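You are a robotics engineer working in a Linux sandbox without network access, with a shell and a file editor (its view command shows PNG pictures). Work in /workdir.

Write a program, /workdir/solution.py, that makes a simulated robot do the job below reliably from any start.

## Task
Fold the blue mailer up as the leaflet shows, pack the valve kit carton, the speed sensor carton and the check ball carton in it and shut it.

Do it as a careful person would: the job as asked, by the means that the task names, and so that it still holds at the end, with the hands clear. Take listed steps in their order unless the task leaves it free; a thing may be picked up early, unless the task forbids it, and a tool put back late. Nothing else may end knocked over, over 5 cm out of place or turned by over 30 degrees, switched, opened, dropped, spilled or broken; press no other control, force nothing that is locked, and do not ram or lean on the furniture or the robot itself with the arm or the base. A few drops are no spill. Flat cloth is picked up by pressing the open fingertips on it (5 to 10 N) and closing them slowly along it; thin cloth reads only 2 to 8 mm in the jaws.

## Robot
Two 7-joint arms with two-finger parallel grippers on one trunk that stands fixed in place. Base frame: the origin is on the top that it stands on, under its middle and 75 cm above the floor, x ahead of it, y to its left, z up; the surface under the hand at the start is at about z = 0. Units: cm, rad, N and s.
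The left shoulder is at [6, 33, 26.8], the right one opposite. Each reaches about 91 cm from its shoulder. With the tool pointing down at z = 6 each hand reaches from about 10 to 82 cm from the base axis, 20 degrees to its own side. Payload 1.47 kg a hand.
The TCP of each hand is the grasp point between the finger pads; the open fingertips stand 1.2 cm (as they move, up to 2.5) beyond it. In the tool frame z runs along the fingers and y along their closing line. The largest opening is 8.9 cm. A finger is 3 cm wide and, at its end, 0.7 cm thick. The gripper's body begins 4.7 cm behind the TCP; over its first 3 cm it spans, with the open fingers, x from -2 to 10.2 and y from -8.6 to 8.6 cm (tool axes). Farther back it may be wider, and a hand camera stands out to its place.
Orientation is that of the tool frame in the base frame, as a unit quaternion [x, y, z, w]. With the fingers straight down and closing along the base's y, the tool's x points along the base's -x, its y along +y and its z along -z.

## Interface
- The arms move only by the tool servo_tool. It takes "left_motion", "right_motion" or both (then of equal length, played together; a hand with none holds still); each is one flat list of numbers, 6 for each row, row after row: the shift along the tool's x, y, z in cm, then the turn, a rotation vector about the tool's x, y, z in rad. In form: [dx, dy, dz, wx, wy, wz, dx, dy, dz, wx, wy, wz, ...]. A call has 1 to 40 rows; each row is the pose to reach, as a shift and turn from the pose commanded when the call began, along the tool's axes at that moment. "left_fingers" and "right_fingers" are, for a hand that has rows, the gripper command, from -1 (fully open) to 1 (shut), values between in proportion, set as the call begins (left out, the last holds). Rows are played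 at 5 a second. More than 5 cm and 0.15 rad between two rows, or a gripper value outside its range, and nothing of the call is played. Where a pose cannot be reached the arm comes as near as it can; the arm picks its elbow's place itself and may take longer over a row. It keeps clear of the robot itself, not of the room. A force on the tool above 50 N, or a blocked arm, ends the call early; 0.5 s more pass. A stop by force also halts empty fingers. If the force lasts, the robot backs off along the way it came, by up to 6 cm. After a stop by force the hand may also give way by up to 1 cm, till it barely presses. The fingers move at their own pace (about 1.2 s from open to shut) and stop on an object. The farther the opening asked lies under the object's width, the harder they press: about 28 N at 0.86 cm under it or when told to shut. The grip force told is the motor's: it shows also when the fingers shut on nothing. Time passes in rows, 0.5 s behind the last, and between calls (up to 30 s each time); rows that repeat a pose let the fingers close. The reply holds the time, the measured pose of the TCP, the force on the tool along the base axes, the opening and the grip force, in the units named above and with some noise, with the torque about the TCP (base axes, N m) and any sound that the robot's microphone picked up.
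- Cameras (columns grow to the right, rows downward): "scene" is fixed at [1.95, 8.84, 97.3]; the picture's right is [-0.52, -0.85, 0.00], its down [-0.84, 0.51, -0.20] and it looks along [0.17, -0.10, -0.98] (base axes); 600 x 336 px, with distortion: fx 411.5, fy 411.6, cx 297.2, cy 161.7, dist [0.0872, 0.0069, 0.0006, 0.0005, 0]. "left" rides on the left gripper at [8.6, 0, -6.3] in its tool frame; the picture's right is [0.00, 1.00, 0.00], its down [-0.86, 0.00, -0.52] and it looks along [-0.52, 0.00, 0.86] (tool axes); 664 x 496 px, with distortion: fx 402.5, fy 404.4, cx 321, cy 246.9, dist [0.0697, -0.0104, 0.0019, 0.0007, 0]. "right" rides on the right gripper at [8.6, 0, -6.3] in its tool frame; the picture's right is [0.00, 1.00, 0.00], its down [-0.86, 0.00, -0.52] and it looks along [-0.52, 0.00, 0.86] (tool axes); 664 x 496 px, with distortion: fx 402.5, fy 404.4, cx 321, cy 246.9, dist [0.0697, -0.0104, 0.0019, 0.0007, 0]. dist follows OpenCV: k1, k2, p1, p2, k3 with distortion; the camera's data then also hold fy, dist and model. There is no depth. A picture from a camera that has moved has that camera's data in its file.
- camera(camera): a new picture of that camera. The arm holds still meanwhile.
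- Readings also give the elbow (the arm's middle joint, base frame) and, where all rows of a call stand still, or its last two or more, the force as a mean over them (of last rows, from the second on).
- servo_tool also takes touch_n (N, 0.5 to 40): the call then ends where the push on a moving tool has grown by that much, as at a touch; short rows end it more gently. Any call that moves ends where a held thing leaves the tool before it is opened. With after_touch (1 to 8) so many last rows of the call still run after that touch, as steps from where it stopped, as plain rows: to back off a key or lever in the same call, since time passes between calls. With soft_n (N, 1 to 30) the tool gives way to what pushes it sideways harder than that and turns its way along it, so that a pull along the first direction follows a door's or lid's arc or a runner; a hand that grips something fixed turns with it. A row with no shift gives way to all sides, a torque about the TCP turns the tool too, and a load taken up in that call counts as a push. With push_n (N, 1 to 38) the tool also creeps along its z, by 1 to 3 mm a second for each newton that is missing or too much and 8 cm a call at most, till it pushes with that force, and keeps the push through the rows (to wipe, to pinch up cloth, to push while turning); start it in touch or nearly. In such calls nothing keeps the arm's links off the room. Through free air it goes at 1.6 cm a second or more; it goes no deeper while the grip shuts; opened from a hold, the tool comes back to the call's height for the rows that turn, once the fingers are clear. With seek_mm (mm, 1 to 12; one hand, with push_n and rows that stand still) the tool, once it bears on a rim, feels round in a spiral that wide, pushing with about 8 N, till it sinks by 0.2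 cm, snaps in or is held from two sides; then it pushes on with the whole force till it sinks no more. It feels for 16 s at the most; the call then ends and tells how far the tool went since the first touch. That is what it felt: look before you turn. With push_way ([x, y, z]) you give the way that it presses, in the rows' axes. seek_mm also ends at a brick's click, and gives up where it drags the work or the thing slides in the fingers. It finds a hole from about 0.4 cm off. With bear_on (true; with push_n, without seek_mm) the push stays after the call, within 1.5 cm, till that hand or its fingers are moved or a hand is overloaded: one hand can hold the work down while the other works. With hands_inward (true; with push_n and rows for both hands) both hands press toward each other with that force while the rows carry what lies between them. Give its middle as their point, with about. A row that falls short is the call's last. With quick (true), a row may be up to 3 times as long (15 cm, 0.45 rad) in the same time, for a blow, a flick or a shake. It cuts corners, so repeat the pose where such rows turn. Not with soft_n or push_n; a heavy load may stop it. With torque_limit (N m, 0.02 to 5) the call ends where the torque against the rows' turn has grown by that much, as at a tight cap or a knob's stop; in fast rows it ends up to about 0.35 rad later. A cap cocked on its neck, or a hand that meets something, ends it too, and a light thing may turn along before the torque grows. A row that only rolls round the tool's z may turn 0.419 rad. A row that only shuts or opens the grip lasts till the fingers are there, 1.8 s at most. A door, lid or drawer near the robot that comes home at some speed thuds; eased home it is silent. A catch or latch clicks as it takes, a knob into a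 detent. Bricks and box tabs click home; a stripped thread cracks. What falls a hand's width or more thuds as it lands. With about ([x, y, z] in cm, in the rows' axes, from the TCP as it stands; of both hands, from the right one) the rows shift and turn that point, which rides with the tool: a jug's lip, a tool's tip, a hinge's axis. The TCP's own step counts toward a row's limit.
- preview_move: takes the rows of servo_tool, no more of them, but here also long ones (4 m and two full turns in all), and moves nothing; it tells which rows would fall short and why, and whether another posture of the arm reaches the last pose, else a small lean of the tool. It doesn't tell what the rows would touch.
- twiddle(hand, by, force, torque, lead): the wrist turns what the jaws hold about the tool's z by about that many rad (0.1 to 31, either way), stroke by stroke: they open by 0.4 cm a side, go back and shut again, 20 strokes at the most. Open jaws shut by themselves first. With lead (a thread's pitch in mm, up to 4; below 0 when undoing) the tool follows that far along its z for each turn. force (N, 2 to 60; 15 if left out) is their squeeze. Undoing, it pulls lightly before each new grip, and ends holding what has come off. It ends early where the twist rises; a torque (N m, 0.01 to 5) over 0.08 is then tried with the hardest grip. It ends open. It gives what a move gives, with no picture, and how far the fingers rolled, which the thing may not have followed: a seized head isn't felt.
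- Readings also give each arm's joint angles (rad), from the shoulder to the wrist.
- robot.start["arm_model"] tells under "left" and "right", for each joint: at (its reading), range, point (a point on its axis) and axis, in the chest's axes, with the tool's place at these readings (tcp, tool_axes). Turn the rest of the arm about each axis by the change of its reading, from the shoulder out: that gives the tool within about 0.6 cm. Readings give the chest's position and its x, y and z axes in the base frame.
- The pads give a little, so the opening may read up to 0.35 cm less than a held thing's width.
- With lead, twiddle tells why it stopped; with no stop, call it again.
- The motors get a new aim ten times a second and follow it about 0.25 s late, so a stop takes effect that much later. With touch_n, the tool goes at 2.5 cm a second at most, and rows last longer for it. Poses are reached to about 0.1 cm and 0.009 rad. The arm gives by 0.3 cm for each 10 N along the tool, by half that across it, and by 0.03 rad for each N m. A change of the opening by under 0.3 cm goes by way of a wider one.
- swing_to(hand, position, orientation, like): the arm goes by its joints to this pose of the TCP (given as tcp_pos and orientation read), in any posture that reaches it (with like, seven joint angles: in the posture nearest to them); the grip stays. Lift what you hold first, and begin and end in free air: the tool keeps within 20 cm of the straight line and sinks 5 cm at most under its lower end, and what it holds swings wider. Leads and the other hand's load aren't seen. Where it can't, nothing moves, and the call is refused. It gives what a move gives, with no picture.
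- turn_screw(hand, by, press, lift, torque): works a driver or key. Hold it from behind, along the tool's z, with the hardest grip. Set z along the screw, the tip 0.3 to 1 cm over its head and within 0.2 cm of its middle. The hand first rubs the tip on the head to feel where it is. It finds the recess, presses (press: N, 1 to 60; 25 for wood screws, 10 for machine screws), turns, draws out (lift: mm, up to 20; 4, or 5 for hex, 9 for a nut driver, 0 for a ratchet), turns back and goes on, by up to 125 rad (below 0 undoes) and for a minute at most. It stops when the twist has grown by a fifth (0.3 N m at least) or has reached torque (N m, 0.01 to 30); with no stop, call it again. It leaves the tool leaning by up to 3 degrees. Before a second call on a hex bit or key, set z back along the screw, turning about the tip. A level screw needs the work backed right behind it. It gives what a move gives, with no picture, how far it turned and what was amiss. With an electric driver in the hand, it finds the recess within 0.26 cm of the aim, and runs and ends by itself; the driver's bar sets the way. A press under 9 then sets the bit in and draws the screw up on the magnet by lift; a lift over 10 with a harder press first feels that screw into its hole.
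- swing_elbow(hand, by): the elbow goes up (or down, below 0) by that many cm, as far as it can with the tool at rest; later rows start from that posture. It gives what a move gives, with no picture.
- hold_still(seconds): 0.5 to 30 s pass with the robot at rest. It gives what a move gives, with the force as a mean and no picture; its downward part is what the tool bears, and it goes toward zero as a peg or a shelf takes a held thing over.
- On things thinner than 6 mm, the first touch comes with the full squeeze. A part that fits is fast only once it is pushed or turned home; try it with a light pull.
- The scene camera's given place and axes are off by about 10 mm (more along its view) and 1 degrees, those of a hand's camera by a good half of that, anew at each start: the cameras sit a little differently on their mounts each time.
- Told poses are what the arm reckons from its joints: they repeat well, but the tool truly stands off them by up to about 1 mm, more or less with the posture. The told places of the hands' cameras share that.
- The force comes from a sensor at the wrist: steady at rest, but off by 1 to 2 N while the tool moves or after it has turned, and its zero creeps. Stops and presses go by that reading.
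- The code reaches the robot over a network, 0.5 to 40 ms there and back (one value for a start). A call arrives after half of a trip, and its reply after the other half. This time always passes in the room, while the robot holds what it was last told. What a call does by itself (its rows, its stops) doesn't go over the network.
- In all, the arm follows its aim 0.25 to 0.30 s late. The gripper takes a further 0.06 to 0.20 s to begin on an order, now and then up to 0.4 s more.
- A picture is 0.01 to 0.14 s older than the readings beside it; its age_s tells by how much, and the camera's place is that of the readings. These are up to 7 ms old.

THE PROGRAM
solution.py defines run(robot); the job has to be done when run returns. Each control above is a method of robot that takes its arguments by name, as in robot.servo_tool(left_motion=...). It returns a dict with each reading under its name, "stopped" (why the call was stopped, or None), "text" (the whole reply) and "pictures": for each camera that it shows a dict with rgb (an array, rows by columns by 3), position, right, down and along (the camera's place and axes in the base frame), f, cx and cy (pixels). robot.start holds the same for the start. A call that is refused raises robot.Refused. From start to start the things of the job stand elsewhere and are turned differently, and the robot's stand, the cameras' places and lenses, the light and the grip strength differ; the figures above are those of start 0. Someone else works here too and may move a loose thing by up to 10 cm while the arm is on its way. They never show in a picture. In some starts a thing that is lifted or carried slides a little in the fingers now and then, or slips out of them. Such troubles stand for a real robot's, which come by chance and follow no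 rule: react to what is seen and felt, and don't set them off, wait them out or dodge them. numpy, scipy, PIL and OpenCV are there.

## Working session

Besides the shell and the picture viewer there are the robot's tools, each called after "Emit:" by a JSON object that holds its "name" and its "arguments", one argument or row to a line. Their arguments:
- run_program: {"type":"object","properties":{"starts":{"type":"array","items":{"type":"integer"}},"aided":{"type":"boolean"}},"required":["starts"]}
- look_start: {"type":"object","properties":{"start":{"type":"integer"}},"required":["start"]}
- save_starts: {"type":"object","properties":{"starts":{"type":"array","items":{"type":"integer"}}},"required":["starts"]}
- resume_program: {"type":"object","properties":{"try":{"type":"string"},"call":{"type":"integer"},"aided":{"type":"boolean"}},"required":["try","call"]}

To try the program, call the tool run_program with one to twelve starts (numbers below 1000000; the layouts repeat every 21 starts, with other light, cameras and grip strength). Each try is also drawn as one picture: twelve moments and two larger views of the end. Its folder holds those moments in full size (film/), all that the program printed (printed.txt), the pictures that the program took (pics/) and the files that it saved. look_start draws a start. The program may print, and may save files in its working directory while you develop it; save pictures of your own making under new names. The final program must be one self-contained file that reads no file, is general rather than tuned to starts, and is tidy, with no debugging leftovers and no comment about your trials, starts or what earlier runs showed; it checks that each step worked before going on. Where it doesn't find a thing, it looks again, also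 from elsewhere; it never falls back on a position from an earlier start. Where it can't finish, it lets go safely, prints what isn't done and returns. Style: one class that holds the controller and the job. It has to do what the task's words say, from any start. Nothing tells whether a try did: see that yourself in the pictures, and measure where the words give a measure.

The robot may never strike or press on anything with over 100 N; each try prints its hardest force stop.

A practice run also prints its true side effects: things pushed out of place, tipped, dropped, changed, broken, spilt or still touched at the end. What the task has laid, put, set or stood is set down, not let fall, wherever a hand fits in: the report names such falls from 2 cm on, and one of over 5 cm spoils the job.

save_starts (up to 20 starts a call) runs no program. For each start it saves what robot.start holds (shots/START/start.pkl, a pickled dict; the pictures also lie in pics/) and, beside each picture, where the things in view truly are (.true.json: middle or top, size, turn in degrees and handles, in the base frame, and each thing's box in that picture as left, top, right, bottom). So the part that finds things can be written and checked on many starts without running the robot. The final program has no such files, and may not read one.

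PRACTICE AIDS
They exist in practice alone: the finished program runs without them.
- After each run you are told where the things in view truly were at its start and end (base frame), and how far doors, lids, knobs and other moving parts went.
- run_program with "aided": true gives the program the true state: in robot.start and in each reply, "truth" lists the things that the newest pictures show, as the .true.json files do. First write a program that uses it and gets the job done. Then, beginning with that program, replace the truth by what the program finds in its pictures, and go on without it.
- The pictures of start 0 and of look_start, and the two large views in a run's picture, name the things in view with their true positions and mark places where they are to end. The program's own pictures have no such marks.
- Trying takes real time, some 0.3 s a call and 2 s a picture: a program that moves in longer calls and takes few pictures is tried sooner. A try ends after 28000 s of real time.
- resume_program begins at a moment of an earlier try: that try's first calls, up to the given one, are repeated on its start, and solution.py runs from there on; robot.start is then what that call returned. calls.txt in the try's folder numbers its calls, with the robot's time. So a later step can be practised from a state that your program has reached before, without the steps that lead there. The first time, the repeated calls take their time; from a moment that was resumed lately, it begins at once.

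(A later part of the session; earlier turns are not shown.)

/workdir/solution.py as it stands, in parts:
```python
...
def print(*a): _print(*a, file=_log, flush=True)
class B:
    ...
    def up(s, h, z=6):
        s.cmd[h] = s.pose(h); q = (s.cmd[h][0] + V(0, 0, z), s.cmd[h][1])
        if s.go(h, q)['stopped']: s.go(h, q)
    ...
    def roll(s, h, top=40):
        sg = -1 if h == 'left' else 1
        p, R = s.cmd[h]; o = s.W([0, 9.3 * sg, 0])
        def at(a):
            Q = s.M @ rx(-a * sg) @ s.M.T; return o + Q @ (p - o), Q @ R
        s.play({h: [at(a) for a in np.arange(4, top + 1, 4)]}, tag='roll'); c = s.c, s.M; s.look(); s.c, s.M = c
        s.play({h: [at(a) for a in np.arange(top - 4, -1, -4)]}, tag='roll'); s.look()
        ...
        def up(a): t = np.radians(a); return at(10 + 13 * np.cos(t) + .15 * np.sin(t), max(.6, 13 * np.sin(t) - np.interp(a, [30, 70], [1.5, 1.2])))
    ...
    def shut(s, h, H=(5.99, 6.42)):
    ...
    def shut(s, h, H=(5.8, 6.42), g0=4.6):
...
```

```bash
cd /workdir
mkdir -p src; cat > src/a_head.py <<'EOF'
"""Fold the blue mailer, pack the three cartons in it and shut it.

Lengths are in cm and angles in degrees. The mailer's frame lies on the table under the
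middle of its base, with u towards the lid, v to the left and z up.
"""
import itertools
import re

import cv2
import numpy as np
from scipy.optimize import least_squares
from scipy.spatial import cKDTree
from scipy.spatial.transform import Rotation

SIDE = {'left': 1, 'right': -1}
OTHER = {'left': 'right', 'right': 'left'}
SHOULDER = {'left': (6., 33.), 'right': (6., -33.)}
WIDE = 8.89                                     # largest opening of the fingers
HALF_CARD = .15
CARTONS = {'valve kit': (7.2, 3.6, 1.7), 'speed sensor': (6.6, 3.8, 1.8), 'check ball': (4.8, 3.4, 1.6)}


def vec(*values):
    return np.array(values, float)


def turn(x, y, z):
    """Rotation matrix of a rotation vector in degrees."""
    return cv2.Rodrigues(np.radians(vec(x, y, z)))[0]


def polar(angle):
    return np.cos(np.radians(angle)), np.sin(np.radians(angle))


def bearing(x, y):
    return np.degrees(np.arctan2(y, x))


def wrap(angle):
    return (angle + 180) % 360 - 180


def tool(camera, lean=0., towards=0.):
    """Fingers down with the camera on the given bearing; the gripper's body leans towards another."""
    c, s = polar(towards)
    return turn(-s * lean, c * lean, 0) @ turn(0, 0, camera) @ np.diag([1., -1., -1.])


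def fingertip(gap):
    """The point between the fingertips in the tool frame: they swing forward as they shut."""
    return vec(0, 0, np.sqrt(5.5 ** 2 - (3.5465 - (WIDE - gap) / 2) ** 2) - 3.004)


def blank_panels():
    """Panels of the flat blank, parents first: parent, point on the crease, way outwards, outline."""
    def whole(half):
        return half + [(u, -v) for u, v in reversed(half)]

    ear = [(5.65, 9), (5.65, 13.95), (10, 13.95), (11.4, 11.5), (11.55, 9)]
    panels = {
        'base': (None, (0, 0), (0, 0), whole([(-5.4, 9.3), (5.4, 9.3)])),
        'front': ('base', (-5.4, 0), (-1, 0), whole([(-5.4, 9.15), (-11.8, 9.15), (-11.8, 1.2), (-11.1, .6)])),
        'back': ('base', (5.4, 0), (1, 0), whole([(5.4, 9.15), (11.7, 9.15)])),
        'lid': ('back', (11.7, 0), (1, 0), whole([(11.7, 8.2), (22.16, 8.2)])),
        'flap': ('lid', (22.16, 0), (1, 0), whole([(22.16, 7.85), (26, 7.85), (27.3, 7.3), (27.8, 6.05)]))}
    for side, s in SIDE.items():
        for name, parent, outline in (
                ('front ear', 'front', [(-u, v) for u, v in ear]),
                ('back ear', 'back', ear),
                ('wing', 'lid', [(12, 8.2), (12.3, 9.6), (13, 11), (14.3, 12.3), (16.35, 13.6), (19.7, 13.6), (21.5, 8.2)]),
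                ('outer', 'base', [(-5.55, 9.3), (-5.55, 15.64), (5.55, 15.64), (5.55, 9.3)]),
                ('strip', side + ' outer', [(-5.55, 15.64), (-5.55, 16.32), (5.55, 16.32), (5.55, 15.64)]),
                ('inner', side + ' strip', [(-5.15, 16.32), (-4.85, 22.3), (4.85, 22.3), (5.15, 16.32)])):
            panels[f'{side} {name}'] = (parent, (0, s * outline[0][1]), (0, s), [(u, s * v) for u, v in outline])
    return panels


def blank_map(panels):
    """The flat blank at 1 mm a pixel, indexed by u and v: each pixel holds its panel's number, or -1."""
    labels = np.full((600, 600), -1, np.int32)
    for k, (_, _, _, outline) in enumerate(panels.values()):
        cv2.fillPoly(labels, [np.round(np.array(outline)[:, ::-1] * 10 + 300).astype(np.int32)], k)
    return labels


def blank_rim(panels):
    """Points along the cut edges and creases: panel, place, way outwards and whether it is a crease."""
    def on_crease(name, point):
        parent, crease, out, outline = panels[name]
        along = np.array(outline) @ (out[1], -out[0])
        return (parent is not None and abs((point - crease) @ out) < .2
                and along.min() < point @ (out[1], -out[0]) < along.max())

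    rim = []
    for k, (name, (_, _, _, outline)) in enumerate(panels.items()):
        corners = np.array(outline, float)
        sense = np.sign(cv2.contourArea(corners.astype(np.float32), oriented=True))
        children = [child for child in panels if panels[child][0] == name]
        for a, b in zip(corners, np.roll(corners, -1, 0)):
            length = np.linalg.norm(b - a)
            out = sense * vec(b[1] - a[1], a[0] - b[0], 0) / length
            count = max(1, round(length / .55))
            for point in a + np.outer(np.arange(count) + .5, b - a) / count:
                if not any(on_crease(child, point) for child in children):
                    rim.append((k, vec(*point, 0), out, on_crease(name, point)))
    return [np.array(column) for column in zip(*rim)]


PANELS = blank_panels()
PANEL_MAP = blank_map(PANELS)
RIM_PANEL, RIM_POINT, RIM_OUT, RIM_CREASE = blank_rim(PANELS)
MOUNT = {hand: [f'{hand} camera {k}' for k in range(6)] for hand in SIDE}


class Trouble(Exception):
    """A step did not work."""


class MailerJob:
    """The two arms' controller, their cameras and the steps of the job."""

    def __init__(self, robot):
        self.robot = robot
        self.last = robot.start
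        self.aim = {hand: self.pose(hand) for hand in SIDE}
        self.heard = ''
        # The mailer's place, the angle of each crease, and how each hand camera sits off its told place.
        self.state = dict.fromkeys(['x', 'y', 'yaw', *list(PANELS)[1:], *MOUNT['left'], *MOUNT['right']], 0.)
        self.cartons = {}
        self.packed = []

EOF
cat > src/b_move.py <<'EOF'
    # ---------------------------------------------------------------- moving

    def pose(self, hand):
        return vec(*self.last[hand + '_tcp_pos']), Rotation.from_quat(self.last[hand + '_orientation']).as_matrix()

    def gap(self, hand):
        return self.last[hand + '_finger_gap']

    def frame(self):
        return vec(self.state['x'], self.state['y'], 0), turn(0, 0, self.state['yaw'])

    def at(self, point, axes, gap=0.):
        """The pose that has the fingertips at a point, given with the tool's axes in the mailer's frame."""
        origin, frame = self.frame()
        return origin + frame @ (vec(*point) - axes @ fingertip(gap)), frame @ axes

    def moved(self, hand, shift):
        """The commanded pose, shifted along the mailer's axes."""
        return self.aim[hand][0] + self.frame()[1] @ vec(*shift), self.aim[hand][1]

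    def path(self, hand, poses, step):
        """Rows from the commanded pose through the given ones."""
        rows = [self.aim[hand]]
        for end, end_axes in poses:
            start, axes = rows[-1]
            twist = Rotation.from_matrix(axes.T @ end_axes).as_rotvec(degrees=True)
            count = max(1, int(np.ceil(max(np.linalg.norm(end - start) / step, np.linalg.norm(twist) / 7))))
            rows += [(start + (end - start) * k / count, axes @ turn(*twist * k / count)) for k in range(1, count + 1)]
        return rows[1:]

    def motion(self, hand, rows):
        start, axes = self.aim[hand]
        return [float(value) for point, row_axes in rows
                for value in (*axes.T @ (point - start), *Rotation.from_matrix(axes.T @ row_axes).as_rotvec())]

    def play(self, paths, gaps=None, holding=False, **options):
        """Play rows for one hand or both. Returns whether a touch, or the loss of what is held, ended them."""
        count = max(map(len, paths.values()))
        paths = {hand: rows + rows[-1:] * (count - len(rows)) for hand, rows in paths.items()}
        fingers = {hand + '_fingers': float(1 - 2 * gap / WIDE) for hand, gap in (gaps or {}).items()}
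        motions = {hand + '_motion': self.motion(hand, rows[:40]) for hand, rows in paths.items()}
        self.last = self.robot.servo_tool(**motions, **fingers, **options)
        self.heard += ' '.join(re.findall(r'heard: .*', self.last['text']))
        stop = self.last['stopped']
        for hand, rows in paths.items():
            self.aim[hand] = self.pose(hand) if stop or 'push_n' in options else rows[:40][-1]
        done = min(count, 40)
        if stop and 'left the tool' in stop:
            if holding:
                return True
            done = int(re.search(r'row (\d+)', stop).group(1)) - 1
        elif stop and 'touch_n' in options:
            return True
        elif stop:
            raise Trouble(stop)
        if done == count:
            return False
        rest = {hand: self.path(hand, rows[done:], 4.5) for hand, rows in paths.items()}
        return self.play(rest, holding=holding, **options)

    def go(self, hand, *poses, step=2., gap=None, **options):
        return self.play({hand: self.path(hand, poses, step)}, None if gap is None else {hand: gap}, **options)

    def by(self, hand, *shift, **options):
        return self.go(hand, self.moved(hand, shift), **options)

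    def grip(self, hand, gap, rows=4):
        """Set the fingers and tell the opening that they come to."""
        self.play({hand: [self.aim[hand]] * rows}, {hand: gap})
        return self.gap(hand)

    def push(self, hand, force, way, rows, **options):
        way = self.aim[hand][1].T @ self.frame()[1] @ vec(*way)
        self.play({hand: [self.aim[hand]] * rows}, push_n=force, push_way=[float(w) for w in way], **options)

    def lift(self, hand, height, **options):
        self.aim[hand] = self.pose(hand)
        self.by(hand, 0, 0, height, **options)

    def arc(self, hand, start, end):
        """Poses that lead round the hand's own shoulder, so that its camera never turns past that side."""
        def unfold(pose):
            point, axes = pose
            offset = point[:2] - SHOULDER[hand]
            heading = bearing(*offset)
            x, y, z = turn(0, 0, -heading) @ -axes[:, 2]
            lean, towards = bearing(z, np.hypot(x, y)), bearing(x, y)
            camera = bearing(*(tool(0, lean, towards).T @ turn(0, 0, -heading) @ axes)[0, :2])
            return vec(np.linalg.norm(offset), heading, point[2], camera, *lean * vec(*polar(towards)))

        def fold(reach, heading, z, camera, x, y):
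            point = vec(*(SHOULDER[hand] + reach * vec(*polar(heading))), z)
            return point, turn(0, 0, heading) @ tool(camera, np.hypot(x, y), bearing(x, y))

        a, b = unfold(start), unfold(end)
        count = int(1 + max(np.linalg.norm(end[0] - start[0]) / 2.8, (abs(b[1] - a[1]) + abs(b[3] - a[3])) / 6.5))
        return [fold(*(a + (b - a) * k / count)) for k in range(1, count + 1)]

    def travel(self, hand, pose, **options):
        return self.go(hand, *self.arc(hand, self.aim[hand], pose), step=3.5, **options)

    def travel_both(self, poses, gap=None):
        paths = {hand: self.path(hand, self.arc(hand, self.aim[hand], pose), 3.5) for hand, pose in poses.items()}
        self.play(paths, None if gap is None else dict.fromkeys(poses, gap))

    def settle_posture(self, hand):
        """Bring the arm, from wherever it starts, into the elbow-up posture in which it works."""
        point, axes = self.aim[hand]
        if point[0] > 32:
            height = max(point[2], 30)
            self.go(hand, (vec(*point[:2], height), axes), (vec(32, SIDE[hand] * max(16, SIDE[hand] * point[1]), height), axes),
                    step=3, gap=0)
        self.last = self.robot.swing_to(
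            hand=hand, position=[32., 24. * SIDE[hand], 32.], like=[.3, -.75, 0., 2.5, 0., 1.4, .3],
            orientation=[float(q) for q in Rotation.from_matrix(tool(0)).as_quat()])
        self.aim[hand] = self.pose(hand)

EOF
cat > dev/wrap.py <<'EOF'


# ---- dev wrapper
import json as _json, sys as _sys, time as _time, traceback as _tb
np.set_printoptions(precision=2, suppress=True, linewidth=220)
_log = open('log.txt', 'w')
def log(*a): print(*a, file=_log, flush=True)
def _short(n):
    n = n.replace('blue mailer ', '').replace('tuck ', '').replace('lid wing', 'wing').replace('wall top', 'strip').replace(' wall', '').replace(' carton', '')
    return n
class Spy:
    def __init__(s, robot): s.r = robot; s.start = robot.start; s.Refused = robot.Refused; s.n = 0; s.T = {}; s.job = None; s.fresh = []
    def __getattr__(s, name):
        f = getattr(s.r, name)
        def call(**kw):
            s.n += 1
            r = f(**kw)
            t = r.get('truth')
            if name == 'camera':
                s.fresh = []
                if t:
                    t = t['things'] if isinstance(t, dict) else t
                    for x in t: s.T[_short(x['name'])] = x; s.fresh.append(_short(x['name']))
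                _json.dump({'truth': t, 'state': {k: float(v) for k, v in s.job.state.items()}}, open('t%03d.json' % s.n, 'w'))
            elif name in ('servo_tool', 'swing_to'):
                fr = _sys._getframe(1); names = []
                while fr:
                    if fr.f_code.co_name not in ('play', 'go', 'by', 'run', '<module>') and 'self' in fr.f_locals and isinstance(fr.f_locals['self'], MailerJob): names.append('%s:%d' % (fr.f_code.co_name, fr.f_lineno))
                    fr = fr.f_back
                o, M = s.job.frame()
                for h in SIDE:
                    if h + '_motion' not in kw and kw.get('hand') != h: continue
                    p = vec(*r[h + '_tcp_pos']); R = Rotation.from_quat(r[h + '_orientation']).as_matrix(); g = r[h + '_finger_gap']
                    err = ''
                    if h + '_motion' in kw:
                        a, A = s.job.aim[h]; m = kw[h + '_motion'][-6:]; e = np.linalg.norm(a + A @ m[:3] - p)
                        er = np.degrees(np.linalg.norm(Rotation.from_matrix(R.T @ A @ Rotation.from_rotvec(m[3:]).as_matrix()).as_rotvec()))
                        if (e > .35 or er > 2) and not r['stopped'] and 'push_n' not in kw: err = 'ERR %.1f/%.0f J%s' % (e, er, vec(*r[h + '_joint angles']))
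                    extra = [l[:160] for l in r['text'].split('\n') if not l.startswith(('stop', 't:', 'left_', 'right_', 'chest', 'left joints', 'right joints', 'truth'))]
                    log(' ', s.n, '<'.join(names[:2]), h[0], np.round(M.T @ (p + R @ fingertip(g) - o), 2), 'F', np.round(M.T @ vec(*r[h + '_ft_force']), 0), 'g', g, err,
                        ('J%s' % np.round(vec(*r[h + '_joint angles']), 1)) if names and names[0].startswith(('travel', 'settle')) else '',
                        (r['stopped'] or '').replace('the force on the tool changed by as much as', 'TOUCH')[:110], *extra)
            return r
        return call
EOF
cat > dev/b <<'EOF'
#!/bin/bash
# dev/b            -> final solution.py ; dev/b dev [file] -> with logging wrapper and run() from file/stdin
cd /workdir
if [ -z "$1" ]; then cat src/*.py > solution.py; else cat src/*.py dev/wrap.py > solution.py; if [ -n "$2" ]; then cat $2 >> solution.py; else cat >> solution.py; fi; fi
python3 -m py_compile solution.py
EOF
chmod +x dev/b
dev/b dev <<'EOF'
def run(robot):
    s = Spy(robot); j = s.job = MailerJob(s)
    for h in sorted(SIDE, key=lambda h: -SIDE[h] * j.aim[h][0][1]): j.settle_posture(h)
    def shoot():
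        for h in SIDE: s.camera(camera=h)
    j.travel_both({h: (vec(35, 24 * g, 32), tool(0)) for h, g in SIDE.items()}, gap=0); shoot()
    j.travel_both({h: (vec(26, 17 * g, 28), tool(90 * g)) for h, g in SIDE.items()}); shoot()
    j.travel_both({h: (vec(30, 36 * g, 28), tool(-70 * g)) for h, g in SIDE.items()}); shoot()
    j.travel_both({h: (vec(24, 14 * g, 16), tool(20 * g)) for h, g in SIDE.items()}); shoot()
    j.travel_both({h: (vec(28, 16 * g, 18), tool(-150 * g)) for h, g in SIDE.items()}); shoot()
EOF
```

```text
(no output)
```

Emit:
{"name": "run_program", "arguments": {
  "starts": [21,23,24,31,33,36],
  "aided": true
}}

```text
start 21: the program ran to its end; ended at 38 s after 19 calls; force stops 0; side effects: none; picture: runs/067_start21/film.png
truly, at the start (base frame, cm): blue mailer middle [13.0, -0.9, 0.2], turned -92.0 degrees; valve kit carton middle [23.6, 23.8, 0.9], turned -110.0 degrees; blue mailer inside top [13.4, -0.9, 0.3], turned -92.0 degrees; speed sensor carton middle [32.5, -20.9, 0.9], turned 63.0 degrees; check ball carton middle [23.1, -22.9, 0.8], turned 168.0 degrees; leaflet middle [51.6, 3.6, 13.3], turned -95.0 degrees; blue mailer tuck flap middle [38.0, -1.7, 0.2], turned to 0.0 degrees (shut 90.0, open 0.0); blue mailer left lid wing middle [30.3, 9.1, 0.2], turned to 0.0 degrees (shut 90.0, open 0.0); blue mailer lid middle [29.9, -1.4, 0.2], turned to 0.0 degrees (shut 90.0, open 0.0); blue mailer right lid wing middle [29.6, -11.9, 0.2], turned to 0.0 degrees (shut 90.0, open 0.0); blue mailer left back ear middle [21.8, 10.2, 0.2], turned to -0.0 degrees (shut 90.0, open 0.0); blue mailer right back ear middle [21.0, -12.5, 0.2], turned to -0.0 degrees (shut 90.0, open 0.0); blue mailer back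 wall middle [21.6, -1.2, 0.2], turned to -0.0 degrees (shut 90.0, open 0.0); blue mailer right inner wall middle [12.4, -20.3, 0.2], turned to -0.0 degrees (shut 90.0, open 0.0); blue mailer right wall top middle [12.5, -16.9, 0.2], turned to -0.0 degrees (shut 90.0, open 0.0); blue mailer right outer wall middle [12.6, -13.4, 0.2], turned to 0.0 degrees (shut 90.0, open 0.0)
truly, at the end (base frame, cm): blue mailer middle [13.0, -0.9, 0.2], turned -92.0 degrees; valve kit carton middle [23.6, 23.8, 0.9], turned -110.0 degrees; blue mailer inside top [13.4, -0.9, 0.3], turned -92.0 degrees; speed sensor carton middle [32.5, -20.9, 0.9], turned 63.0 degrees; check ball carton middle [23.1, -22.9, 0.8], turned 168.0 degrees; blue mailer right lid wing middle [29.6, -11.9, 0.2], turned to 0.0 degrees (shut 90.0, open 0.0); blue mailer left lid wing middle [30.3, 9.1, 0.2], turned to 0.0 degrees (shut 90.0, open 0.0); blue mailer right back ear middle [21.0, -12.5, 0.2], turned to -0.0 degrees (shut 90.0, open 0.0); blue mailer left back ear middle [21.8, 10.2, 0.2], turned to -0.0 degrees (shut 90.0, open 0.0); blue mailer left wall top middle [13.5, 15.1, 0.2], turned to -0.0 degrees (shut 90.0, open 0.0); blue mailer left inner wall middle [13.6, 18.5, 0.2], turned to -0.0 degrees (shut 90.0, open 0.0); blue mailer lid middle [29.9, -1.4, 0.2], turned to 0.0 degrees (shut 90.0, open 0.0); blue mailer left outer wall middle [13.4, 11.6, 0.2], turned to 0.0 degrees (shut 90.0, open 0.0); blue mailer right wall top middle [12.5, -16.9, 0.2], turned to -0.0 degrees (shut 90.0, open 0.0); blue mailer right outer wall middle [12.6, -13.4, 0.2], turned to 0.0 degrees (shut 90.0, open 0.0); blue mailer back wall middle [21.6, -1.2, 0.2], turned to -0.0 degrees (shut 90.0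, open 0.0)
truly, parts that move: blue mailer tuck flap turns from 90 (shut) to 0 (open) degrees: 0 at the start, 0 to 0 on the way, 0 at the end; blue mailer left lid wing turns from 90 (shut) to 0 (open) degrees: 0 at the start, 0 to 0 on the way, 0 at the end; blue mailer lid turns from 90 (shut) to 0 (open) degrees: 0 at the start, 0 to 0 on the way, 0 at the end; blue mailer right lid wing turns from 90 (shut) to 0 (open) degrees: 0 at the start, 0 to 0 on the way, 0 at the end; blue mailer left back ear turns from 90 (shut) to 0 (open) degrees: -0 at the start, -0 to -0 on the way, -0 at the end; blue mailer right back ear turns from 90 (shut) to 0 (open) degrees: -0 at the start, -0 to -0 on the way, -0 at the end; blue mailer back wall turns from 90 (shut) to 0 (open) degrees: -0 at the start, -0 to -0 on the way, -0 at the end; blue mailer right inner wall turns from 90 (shut) to 0 (open) degrees: -0 at the start, -0 to -0 on the way, -0 at the end

start 23: the program ran to its end; ended at 40 s after 19 calls; force stops 0; side effects: none; picture: runs/067_start23/film.png
truly, at the start (base frame, cm): blue mailer middle [11.5, 16.3, 0.2], turned -101.0 degrees; valve kit carton middle [28.3, 40.2, 0.9], turned 177.0 degrees; blue mailer inside top [11.9, 16.3, 0.3], turned -101.0 degrees; speed sensor carton middle [31.8, -6.4, 0.9], turned -177.0 degrees; check ball carton middle [7.5, -21.1, 0.8], turned 20.0 degrees; leaflet middle [50.9, 8.9, 13.3], turned -86.0 degrees; blue mailer tuck flap middle [36.0, 11.5, 0.2], turned to 0.0 degrees (shut 90.0, open 0.0); blue mailer right lid wing middle [26.1, 2.7, 0.2], turned to 0.0 degrees (shut 90.0, open 0.0); blue mailer lid middle [28.2, 13.1, 0.2], turned to 0.0 degrees (shut 90.0, open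 0.0); blue mailer left lid wing middle [30.2, 23.4, 0.2], turned to 0.0 degrees (shut 90.0, open 0.0); blue mailer right back ear middle [17.6, 3.6, 0.2], turned to -0.0 degrees (shut 90.0, open 0.0); blue mailer back wall middle [19.9, 14.7, 0.2], turned to -0.0 degrees (shut 90.0, open 0.0); blue mailer left inner wall middle [15.3, 35.4, 0.2], turned to -0.0 degrees (shut 90.0, open 0.0); blue mailer left back ear middle [22.0, 25.9, 0.2], turned to -0.0 degrees (shut 90.0, open 0.0); blue mailer left wall top middle [14.6, 32.0, 0.2], turned to -0.0 degrees (shut 90.0, open 0.0); blue mailer right outer wall middle [9.1, 4.1, 0.2], turned to 0.0 degrees (shut 90.0, open 0.0)
truly, at the end (base frame, cm): blue mailer middle [11.5, 16.3, 0.2], turned -101.0 degrees; valve kit carton middle [28.3, 40.2, 0.9], turned 177.0 degrees; blue mailer inside top [11.9, 16.3, 0.3], turned -101.0 degrees; speed sensor carton middle [31.8, -6.4, 0.9], turned -177.0 degrees; check ball carton middle [7.5, -21.1, 0.8], turned 20.0 degrees; blue mailer lid middle [28.2, 13.1, 0.2], turned to 0.0 degrees (shut 90.0, open 0.0); blue mailer left lid wing middle [30.2, 23.4, 0.2], turned to 0.0 degrees (shut 90.0, open 0.0); blue mailer back wall middle [19.9, 14.7, 0.2], turned to -0.0 degrees (shut 90.0, open 0.0); blue mailer tuck flap middle [36.0, 11.5, 0.2], turned to 0.0 degrees (shut 90.0, open 0.0); blue mailer left back ear middle [22.0, 25.9, 0.2], turned to -0.0 degrees (shut 90.0, open 0.0); blue mailer right lid wing middle [26.1, 2.7, 0.2], turned to 0.0 degrees (shut 90.0, open 0.0); blue mailer right back ear middle [17.6, 3.6, 0.2], turned to -0.0 degrees (shut 90.0, open 0.0); leaflet middle [50.9, 8.9, 13.3], turned -86.0 degrees; blue mailer left outer wall middle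 [14.0, 28.6, 0.2], turned to 0.0 degrees (shut 90.0, open 0.0); blue mailer left wall top middle [14.6, 32.0, 0.2], turned to -0.0 degrees (shut 90.0, open 0.0); blue mailer right outer wall middle [9.1, 4.1, 0.2], turned to 0.0 degrees (shut 90.0, open 0.0)
truly, parts that move: blue mailer tuck flap turns from 90 (shut) to 0 (open) degrees: 0 at the start, 0 to 0 on the way, 0 at the end; blue mailer right lid wing turns from 90 (shut) to 0 (open) degrees: 0 at the start, 0 to 0 on the way, 0 at the end; blue mailer lid turns from 90 (shut) to 0 (open) degrees: 0 at the start, 0 to 0 on the way, 0 at the end; blue mailer left lid wing turns from 90 (shut) to 0 (open) degrees: 0 at the start, 0 to 0 on the way, 0 at the end; blue mailer right back ear turns from 90 (shut) to 0 (open) degrees: -0 at the start, -0 to -0 on the way, -0 at the end; blue mailer back wall turns from 90 (shut) to 0 (open) degrees: -0 at the start, -0 to -0 on the way, -0 at the end; blue mailer left inner wall turns from 90 (shut) to 0 (open) degrees: -0 at the start, -0 to -0 on the way, -0 at the end; blue mailer left back ear turns from 90 (shut) to 0 (open) degrees: -0 at the start, -0 to -0 on the way, -0 at the end

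start 24: the program ran to its end; ended at 38 s after 18 calls; force stops 0; side effects: none; picture: runs/067_start24/film.png
truly, at the start (base frame, cm): blue mailer middle [7.4, -16.5, 0.2], turned -98.0 degrees; valve kit carton middle [37.7, 21.1, 0.9], turned 109.0 degrees; blue mailer inside top [7.8, -16.5, 0.3], turned -98.0 degrees; speed sensor carton middle [24.8, -39.0, 0.9], turned -95.0 degrees; check ball carton middle [12.5, -48.0, 0.8], turned 12.0 degrees; leaflet middle [50.1, -7.0, 13.3], turned -93.0 degrees; blue mailer tuck flap middle [32.1, -20.1, 0.2], turned to 0.0 degrees (shut 90.0, open 0.0); blue mailer left lid wing middle [25.7, -8.5, 0.2], turned to 0.0 degrees (shut 90.0, open 0.0); blue mailer lid middle [24.2, -18.9, 0.2], turned to 0.0 degrees (shut 90.0, open 0.0); blue mailer left back ear middle [17.4, -6.4, 0.2], turned to 0.0 degrees (shut 90.0, open 0.0); blue mailer back wall middle [15.9, -17.7, 0.2], turned to -0.0 degrees (shut 90.0, open 0.0); blue mailer right lid wing middle [22.7, -29.3, 0.2], turned to 0.0 degrees (shut 90.0, open 0.0); blue mailer left wall top middle [9.7, -0.7, 0.2], turned to -0.0 degrees (shut 90.0, open 0.0); blue mailer left outer wall middle [9.2, -4.1, 0.2], turned to 0.0 degrees (shut 90.0, open 0.0); blue mailer left inner wall middle [10.2, 2.7, 0.2], turned to -0.0 degrees (shut 90.0, open 0.0); blue mailer right back ear middle [14.1, -29.0, 0.2], turned to -0.0 degrees (shut 90.0, open 0.0)
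truly, at the end (base frame, cm): blue mailer middle [7.4, -16.5, 0.2], turned -98.0 degrees; valve kit carton middle [37.7, 21.1, 0.9], turned 109.0 degrees; blue mailer inside top [7.8, -16.5, 0.3], turned -98.0 degrees; speed sensor carton middle [24.8, -39.0, 0.9], turned -95.0 degrees; check ball carton middle [12.5, -48.0, 0.8], turned 12.0 degrees; blue mailer lid middle [24.2, -18.9, 0.2], turned to 0.0 degrees (shut 90.0, open 0.0); blue mailer tuck flap middle [32.1, -20.1, 0.2], turned to 0.0 degrees (shut 90.0, open 0.0); blue mailer left lid wing middle [25.7, -8.5, 0.2], turned to 0.0 degrees (shut 90.0, open 0.0); blue mailer back wall middle [15.9, -17.7, 0.2], turned to -0.0 degrees (shut 90.0, open 0.0); blue mailer left back ear middle [17.4, -6.4, 0.2], turned to 0.0 degrees (shut 90.0, open 0.0); blue mailer right lid wing middle [22.7, -29.3, 0.2], turned to 0.0 degrees (shut 90.0, open 0.0); leaflet middle [50.1, -7.0, 13.3], turned -93.0 degrees; blue mailer right back ear middle [14.1, -29.0, 0.2], turned to -0.0 degrees (shut 90.0, open 0.0); blue mailer left inner wall middle [10.2, 2.7, 0.2], turned to -0.0 degrees (shut 90.0, open 0.0); blue mailer left outer wall middle [9.2, -4.1, 0.2], turned to 0.0 degrees (shut 90.0, open 0.0); blue mailer left wall top middle [9.7, -0.7, 0.2], turned to -0.0 degrees (shut 90.0, open 0.0)
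truly, parts that move: blue mailer tuck flap turns from 90 (shut) to 0 (open) degrees: 0 at the start, 0 to 0 on the way, 0 at the end; blue mailer left lid wing turns from 90 (shut) to 0 (open) degrees: 0 at the start, 0 to 0 on the way, 0 at the end; blue mailer lid turns from 90 (shut) to 0 (open) degrees: 0 at the start, 0 to 0 on the way, 0 at the end; blue mailer left back ear turns from 90 (shut) to 0 (open) degrees: 0 at the start, 0 to 0 on the way, 0 at the end; blue mailer back wall turns from 90 (shut) to 0 (open) degrees: -0 at the start, -0 to -0 on the way, -0 at the end; blue mailer right lid wing turns from 90 (shut) to 0 (open) degrees: 0 at the start, 0 to 0 on the way, 0 at the end; blue mailer left wall top turns from 90 (shut) to 0 (open) degrees: -0 at the start, -0 to -0 on the way, -0 at the end; blue mailer left outer wall turns from 90 (shut) to 0 (open) degrees: 0 at the start, 0 to 0 on the way, 0 at the end

start 31: the program ran to its end; ended at 40 s after 19 calls; force stops 0; side effects: none; picture: runs/067_start31/film.png
truly, at the start (base frame, cm): blue mailer middle [9.3, -16.0, 0.2], turned -101.0 degrees; valve kit carton middle [29.0, 18.9, 0.9], turned -112.0 degrees; blue mailer inside top [9.7, -16.1, 0.3], turned -101.0 degrees; speed sensor carton middle [33.0, -44.5, 0.9], turned 6.0 degrees; check ball carton middle [40.2, -33.7, 0.8], turned 141.0 degrees; leaflet middle [50.0, 5.3, 13.3], turned -85.0 degrees; blue mailer tuck flap middle [33.9, -20.6, 0.2], turned to 0.0 degrees (shut 90.0, open 0.0); blue mailer left lid wing middle [27.9, -8.8, 0.2], turned to 0.0 degrees (shut 90.0, open 0.0); blue mailer lid middle [26.0, -19.2, 0.2], turned to 0.0 degrees (shut 90.0, open 0.0); blue mailer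 left back ear middle [19.7, -6.4, 0.2], turned to 0.0 degrees (shut 90.0, open 0.0); blue mailer back wall middle [17.8, -17.6, 0.2], turned to -0.0 degrees (shut 90.0, open 0.0); blue mailer right lid wing middle [24.1, -29.5, 0.2], turned to 0.0 degrees (shut 90.0, open 0.0); blue mailer left outer wall middle [11.6, -3.7, 0.2], turned to 0.0 degrees (shut 90.0, open 0.0); blue mailer left wall top middle [12.3, -0.3, 0.2], turned to -0.0 degrees (shut 90.0, open 0.0); blue mailer left inner wall middle [12.9, 3.1, 0.2], turned to -0.0 degrees (shut 90.0, open 0.0)
truly, at the end (base frame, cm): blue mailer middle [9.3, -16.0, 0.2], turned -101.0 degrees; valve kit carton middle [29.0, 18.9, 0.9], turned -112.0 degrees; blue mailer inside top [9.7, -16.1, 0.3], turned -101.0 degrees; speed sensor carton middle [33.0, -44.5, 0.9], turned 6.0 degrees; check ball carton middle [40.2, -33.7, 0.8], turned 141.0 degrees; blue mailer lid middle [26.0, -19.2, 0.2], turned to 0.0 degrees (shut 90.0, open 0.0); blue mailer left lid wing middle [27.9, -8.8, 0.2], turned to 0.0 degrees (shut 90.0, open 0.0); blue mailer tuck flap middle [33.9, -20.6, 0.2], turned to 0.0 degrees (shut 90.0, open 0.0); blue mailer back wall middle [17.8, -17.6, 0.2], turned to -0.0 degrees (shut 90.0, open 0.0); blue mailer left back ear middle [19.7, -6.4, 0.2], turned to 0.0 degrees (shut 90.0, open 0.0); blue mailer right lid wing middle [24.1, -29.5, 0.2], turned to 0.0 degrees (shut 90.0, open 0.0); blue mailer right back ear middle [15.5, -28.8, 0.2], turned to -0.0 degrees (shut 90.0, open 0.0); leaflet middle [50.0, 5.3, 13.3], turned -85.0 degrees; blue mailer left inner wall middle [12.9, 3.1, 0.2], turned to -0.0 degrees (shut 90.0, open 0.0); blue mailer left outer wall middle [11.6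, -3.7, 0.2], turned to 0.0 degrees (shut 90.0, open 0.0); blue mailer left wall top middle [12.3, -0.3, 0.2], turned to -0.0 degrees (shut 90.0, open 0.0)
truly, parts that move: blue mailer tuck flap turns from 90 (shut) to 0 (open) degrees: 0 at the start, 0 to 0 on the way, 0 at the end; blue mailer left lid wing turns from 90 (shut) to 0 (open) degrees: 0 at the start, 0 to 0 on the way, 0 at the end; blue mailer lid turns from 90 (shut) to 0 (open) degrees: 0 at the start, 0 to 0 on the way, 0 at the end; blue mailer left back ear turns from 90 (shut) to 0 (open) degrees: 0 at the start, 0 to 0 on the way, 0 at the end; blue mailer back wall turns from 90 (shut) to 0 (open) degrees: -0 at the start, -0 to -0 on the way, -0 at the end; blue mailer right lid wing turns from 90 (shut) to 0 (open) degrees: 0 at the start, 0 to 0 on the way, 0 at the end; blue mailer left outer wall turns from 90 (shut) to 0 (open) degrees: 0 at the start, 0 to 0 on the way, 0 at the end; blue mailer left wall top turns from 90 (shut) to 0 (open) degrees: -0 at the start, -0 to -0 on the way, -0 at the end

start 33: the program ran to its end; ended at 39 s after 18 calls; force stops 0; side effects: none; picture: runs/067_start33/film.png
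truly, at the start (base frame, cm): blue mailer middle [11.0, -15.5, 0.2], turned -77.0 degrees; valve kit carton middle [27.2, 9.6, 0.9], turned 36.0 degrees; blue mailer inside top [11.4, -15.4, 0.3], turned -77.0 degrees; speed sensor carton middle [8.5, -52.0, 0.9], turned 0.0 degrees; check ball carton middle [20.5, -44.4, 0.8], turned 4.0 degrees; leaflet middle [50.5, -11.0, 13.3], turned -94.0 degrees; blue mailer tuck flap middle [35.3, -10.1, 0.2], turned to 0.0 degrees (shut 90.0, open 0.0); blue mailer lid middle [27.5, -11.8, 0.2], turned to 0.0 degrees (shut 90.0, open 0.0); blue mailer left lid wing middle [25.2, -1.5, 0.2], turned to 0.0 degrees (shut 90.0, open 0.0); blue mailer right lid wing middle [29.8, -22.1, 0.2], turned to 0.0 degrees (shut 90.0, open 0.0); blue mailer back wall middle [19.3, -13.6, 0.2], turned to -0.0 degrees (shut 90.0, open 0.0); blue mailer left back ear middle [16.7, -2.6, 0.2], turned to -0.0 degrees (shut 90.0, open 0.0)
truly, at the end (base frame, cm): blue mailer middle [11.0, -15.5, 0.2], turned -77.0 degrees; valve kit carton middle [27.2, 9.6, 0.9], turned 36.0 degrees; blue mailer inside top [11.4, -15.4, 0.3], turned -77.0 degrees; check ball carton middle [20.5, -44.4, 0.8], turned 4.0 degrees; blue mailer lid middle [27.5, -11.8, 0.2], turned to 0.0 degrees (shut 90.0, open 0.0); blue mailer right lid wing middle [29.8, -22.1, 0.2], turned to 0.0 degrees (shut 90.0, open 0.0); blue mailer back wall middle [19.3, -13.6, 0.2], turned to -0.0 degrees (shut 90.0, open 0.0); blue mailer tuck flap middle [35.3, -10.1, 0.2], turned to 0.0 degrees (shut 90.0, open 0.0); blue mailer right back ear middle [21.7, -24.8, 0.2], turned to -0.0 degrees (shut 90.0, open 0.0); blue mailer left lid wing middle [25.2, -1.5, 0.2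], turned to 0.0 degrees (shut 90.0, open 0.0); leaflet middle [50.5, -11.0, 13.3], turned -94.0 degrees; blue mailer left back ear middle [16.7, -2.6, 0.2], turned to -0.0 degrees (shut 90.0, open 0.0); blue mailer right outer wall middle [13.7, -27.7, 0.2], turned to 0.0 degrees (shut 90.0, open 0.0); blue mailer right wall top middle [14.5, -31.1, 0.2], turned to -0.0 degrees (shut 90.0, open 0.0); blue mailer right inner wall middle [15.2, -34.5, 0.2], turned to -0.0 degrees (shut 90.0, open 0.0); blue mailer left outer wall middle [8.2, -3.3, 0.2], turned to 0.0 degrees (shut 90.0, open 0.0)
truly, parts that move: blue mailer tuck flap turns from 90 (shut) to 0 (open) degrees: 0 at the start, 0 to 0 on the way, 0 at the end; blue mailer lid turns from 90 (shut) to 0 (open) degrees: 0 at the start, 0 to 0 on the way, 0 at the end; blue mailer left lid wing turns from 90 (shut) to 0 (open) degrees: 0 at the start, 0 to 0 on the way, 0 at the end; blue mailer right lid wing turns from 90 (shut) to 0 (open) degrees: 0 at the start, 0 to 0 on the way, 0 at the end; blue mailer back wall turns from 90 (shut) to 0 (open) degrees: -0 at the start, -0 to -0 on the way, -0 at the end; blue mailer left back ear turns from 90 (shut) to 0 (open) degrees: -0 at the start, -0 to -0 on the way, -0 at the end; blue mailer right back ear turns from 90 (shut) to 0 (open) degrees: -0 at the start, -0 to -0 on the way, -0 at the end; blue mailer right outer wall turns from 90 (shut) to 0 (open) degrees: 0 at the start, 0 to 0 on the way, 0 at the end

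start 36: the program ran to its end; ended at 40 s after 19 calls; force stops 0; side effects: none; picture: runs/067_start36/film.png
truly, at the start (base frame, cm): blue mailer middle [6.6, 15.3, 0.2], turned -90.0 degrees; valve kit carton middle [18.7, 43.6, 0.9], turned 101.0 degrees; speed sensor carton middle [18.8, -8.7, 0.9], turned -86.0 degrees; check ball carton middle [0.1, -13.3, 0.8], turned -142.0 degrees; leaflet middle [50.5, 18.1, 13.3], turned -86.0 degrees; blue mailer tuck flap middle [31.6, 15.5, 0.2], turned to 0.0 degrees (shut 90.0, open 0.0); blue mailer right lid wing middle [23.6, 4.9, 0.2], turned to 0.0 degrees (shut 90.0, open 0.0); blue mailer left lid wing middle [23.5, 25.9, 0.2], turned to 0.0 degrees (shut 90.0, open 0.0); blue mailer lid middle [23.5, 15.4, 0.2], turned to 0.0 degrees (shut 90.0, open 0.0); blue mailer left back ear middle [14.9, 26.7, 0.2], turned to -0.0 degrees (shut 90.0, open 0.0); blue mailer right back ear middle [15.1, 4.0, 0.2], turned to -0.0 degrees (shut 90.0, open 0.0); blue mailer back wall middle [15.2, 15.3, 0.2], turned to -0.0 degrees (shut 90.0, open 0.0); blue mailer left outer wall middle [6.5, 27.8, 0.2], turned to 0.0 degrees (shut 90.0, open 0.0)
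truly, at the end (base frame, cm): blue mailer middle [6.6, 15.3, 0.2], turned -90.0 degrees; valve kit carton middle [18.7, 43.6, 0.9], turned 101.0 degrees; speed sensor carton middle [18.8, -8.7, 0.9], turned -86.0 degrees; check ball carton middle [0.1, -13.3, 0.8], turned -142.0 degrees; blue mailer tuck flap middle [31.6, 15.5, 0.2], turned to 0.0 degrees (shut 90.0, open 0.0); blue mailer lid middle [23.5, 15.4, 0.2], turned to 0.0 degrees (shut 90.0, open 0.0); blue mailer left lid wing middle [23.5, 25.9, 0.2], turned to 0.0 degrees (shut 90.0, open 0.0); blue mailer right lid wing middle [23.6, 4.9, 0.2], turned to 0.0 degrees (shut 90.0, open 0.0); blue mailer back wall middle [15.2, 15.3, 0.2], turned to -0.0 degrees (shut 90.0, open 0.0); leaflet middle [50.5, 18.1, 13.3], turned -86.0 degrees; blue mailer left back ear middle [14.9, 26.7, 0.2], turned to -0.0 degrees (shut 90.0, open 0.0); blue mailer right back ear middle [15.1, 4.0, 0.2], turned to -0.0 degrees (shut 90.0, open 0.0); blue mailer right inner wall middle [6.8, -4.1, 0.2], turned to -0.0 degrees (shut 90.0, open 0.0); blue mailer left outer wall middle [6.5, 27.8, 0.2], turned to 0.0 degrees (shut 90.0, open 0.0); blue mailer right outer wall middle [6.7, 2.8, 0.2], turned to 0.0 degrees (shut 90.0, open 0.0); blue mailer right wall top middle [6.7, -0.7, 0.2], turned to -0.0 degrees (shut 90.0, open 0.0)
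truly, parts that move: blue mailer tuck flap turns from 90 (shut) to 0 (open) degrees: 0 at the start, 0 to 0 on the way, 0 at the end; blue mailer right lid wing turns from 90 (shut) to 0 (open) degrees: 0 at the start, 0 to 0 on the way, 0 at the end; blue mailer left lid wing turns from 90 (shut) to 0 (open) degrees: 0 at the start, 0 to 0 on the way, 0 at the end; blue mailer lid turns from 90 (shut) to 0 (open) degrees: 0 at the start, 0 to 0 on the way, 0 at the end; blue mailer left back ear turns from 90 (shut) to 0 (open) degrees: -0 at the start, -0 to -0 on the way, -0 at the end; blue mailer right back ear turns from 90 (shut) to 0 (open) degrees: -0 at the start, -0 to -0 on the way, -0 at the end; blue mailer back wall turns from 90 (shut) to 0 (open) degrees: -0 at the start, -0 to -0 on the way, -0 at the end; blue mailer left outer wall turns from 90 (shut) to 0 (open) degrees: 0 at the start, 0 to 0 on the way, 0 at the end
```

```bash
cd /workdir; ls src; ls runs/067_start23 | tr '\n' ' '; cat runs/067_start24/log.txt | cut -c1-170; python3 - <<'EOF'
import glob
from PIL import Image
out=Image.new('RGB',(5*332,4*248))
for r,s in enumerate((23,33)):
    for k,h in enumerate(('left','right')):
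        for i,f in enumerate(sorted(f for f in glob.glob(f'runs/067_start{s}/pics/*{h}.png') if '/000_' not in f)):
            out.paste(Image.open(f).resize((332,248),Image.LANCZOS),(332*i,248*(2*r+k)))
out.save('tmp/m.png')
EOF
```

```text
a_head.py
b_move.py
calls.txt film film.png log.txt pics printed.txt solution.py t006.json t007.json t009.json t010.json t012.json t013.json t015.json t016.json t018.json t019.json   1 settle_posture:245 r [ 31.98 -23.97  30.83] F [ 3.  2. -3.] g 8.88  J[ 0.3 -0.7  0.   2.4  0.   1.5  0.3] 
  2 settle_posture:243 l [31.98 16.03 27.58] F [ 0. -0. -0.] g 0.0  J[ 0.5 -0.6  0.1  2.4  0.   1.4 -2.6] 
  3 settle_posture:245 l [32.04 24.03 29.61] F [-6.  1. -0.] g 0.0  J[ 0.3 -0.7  0.   2.4  0.   1.5  0.3] 
  4 travel_both:236 l [34.96 24.01 29.53] F [-6.  0. -0.] g 0.0  J[ 0.3 -0.6 -0.   2.3  0.   1.4  0.3] 
  4 travel_both:236 r [ 35.09 -24.04  29.52] F [ 3.  2. -3.] g 0.0  J[ 0.3 -0.6 -0.   2.3 -0.   1.4  0.3] 
  7 travel_both:236 l [25.97 17.04 25.58] F [-4.  1. -0.] g 0.0  J[ 0.  -0.9  0.4  2.5  0.3  1.5  1.8] 
  7 travel_both:236 r [ 26.05 -17.01  25.53] F [ 2.  1. -2.] g 0.0  J[ 0.  -0.9  0.5  2.5  0.4  1.5  1.8] 
  10 travel_both:236 l [29.94 36.   25.55] F [-5.  1.  0.] g 0.0  J[ 0.6 -1.  -0.5  2.5 -0.4  1.5 -0.9] 
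  10 travel_both:236 r [ 30.02 -36.01  25.47] F [ 2.  2. -3.] g 0.0  J[ 0.6 -1.  -0.5  2.5 -0.4  1.5 -0.9] 
  13 travel_both:236 l [23.86 14.05 13.49] F [-6.  1.  0.] g 0.0  J[ 0.5 -0.7  0.3  2.8  0.2  1.   1. ] 
  13 travel_both:236 r [ 24.01 -13.99  13.53] F [ 2.  2. -3.] g 0.0  J[ 0.5 -0.7  0.3  2.8  0.2  1.   1. ] 
  16 travel_both:236 l [27.9  16.01 15.52] F [-1. -0.  0.] g 0.0  J[ 1.1 -0.7 -0.4  2.7 -0.3  1.1 -1.7] 
  16 travel_both:236 r [ 28.03 -16.02  15.58] F [ 0.  0. -1.] g 0.0  J[ 1.1 -0.7 -0.4  2.7 -0.3  1.1 -1.7] 
```

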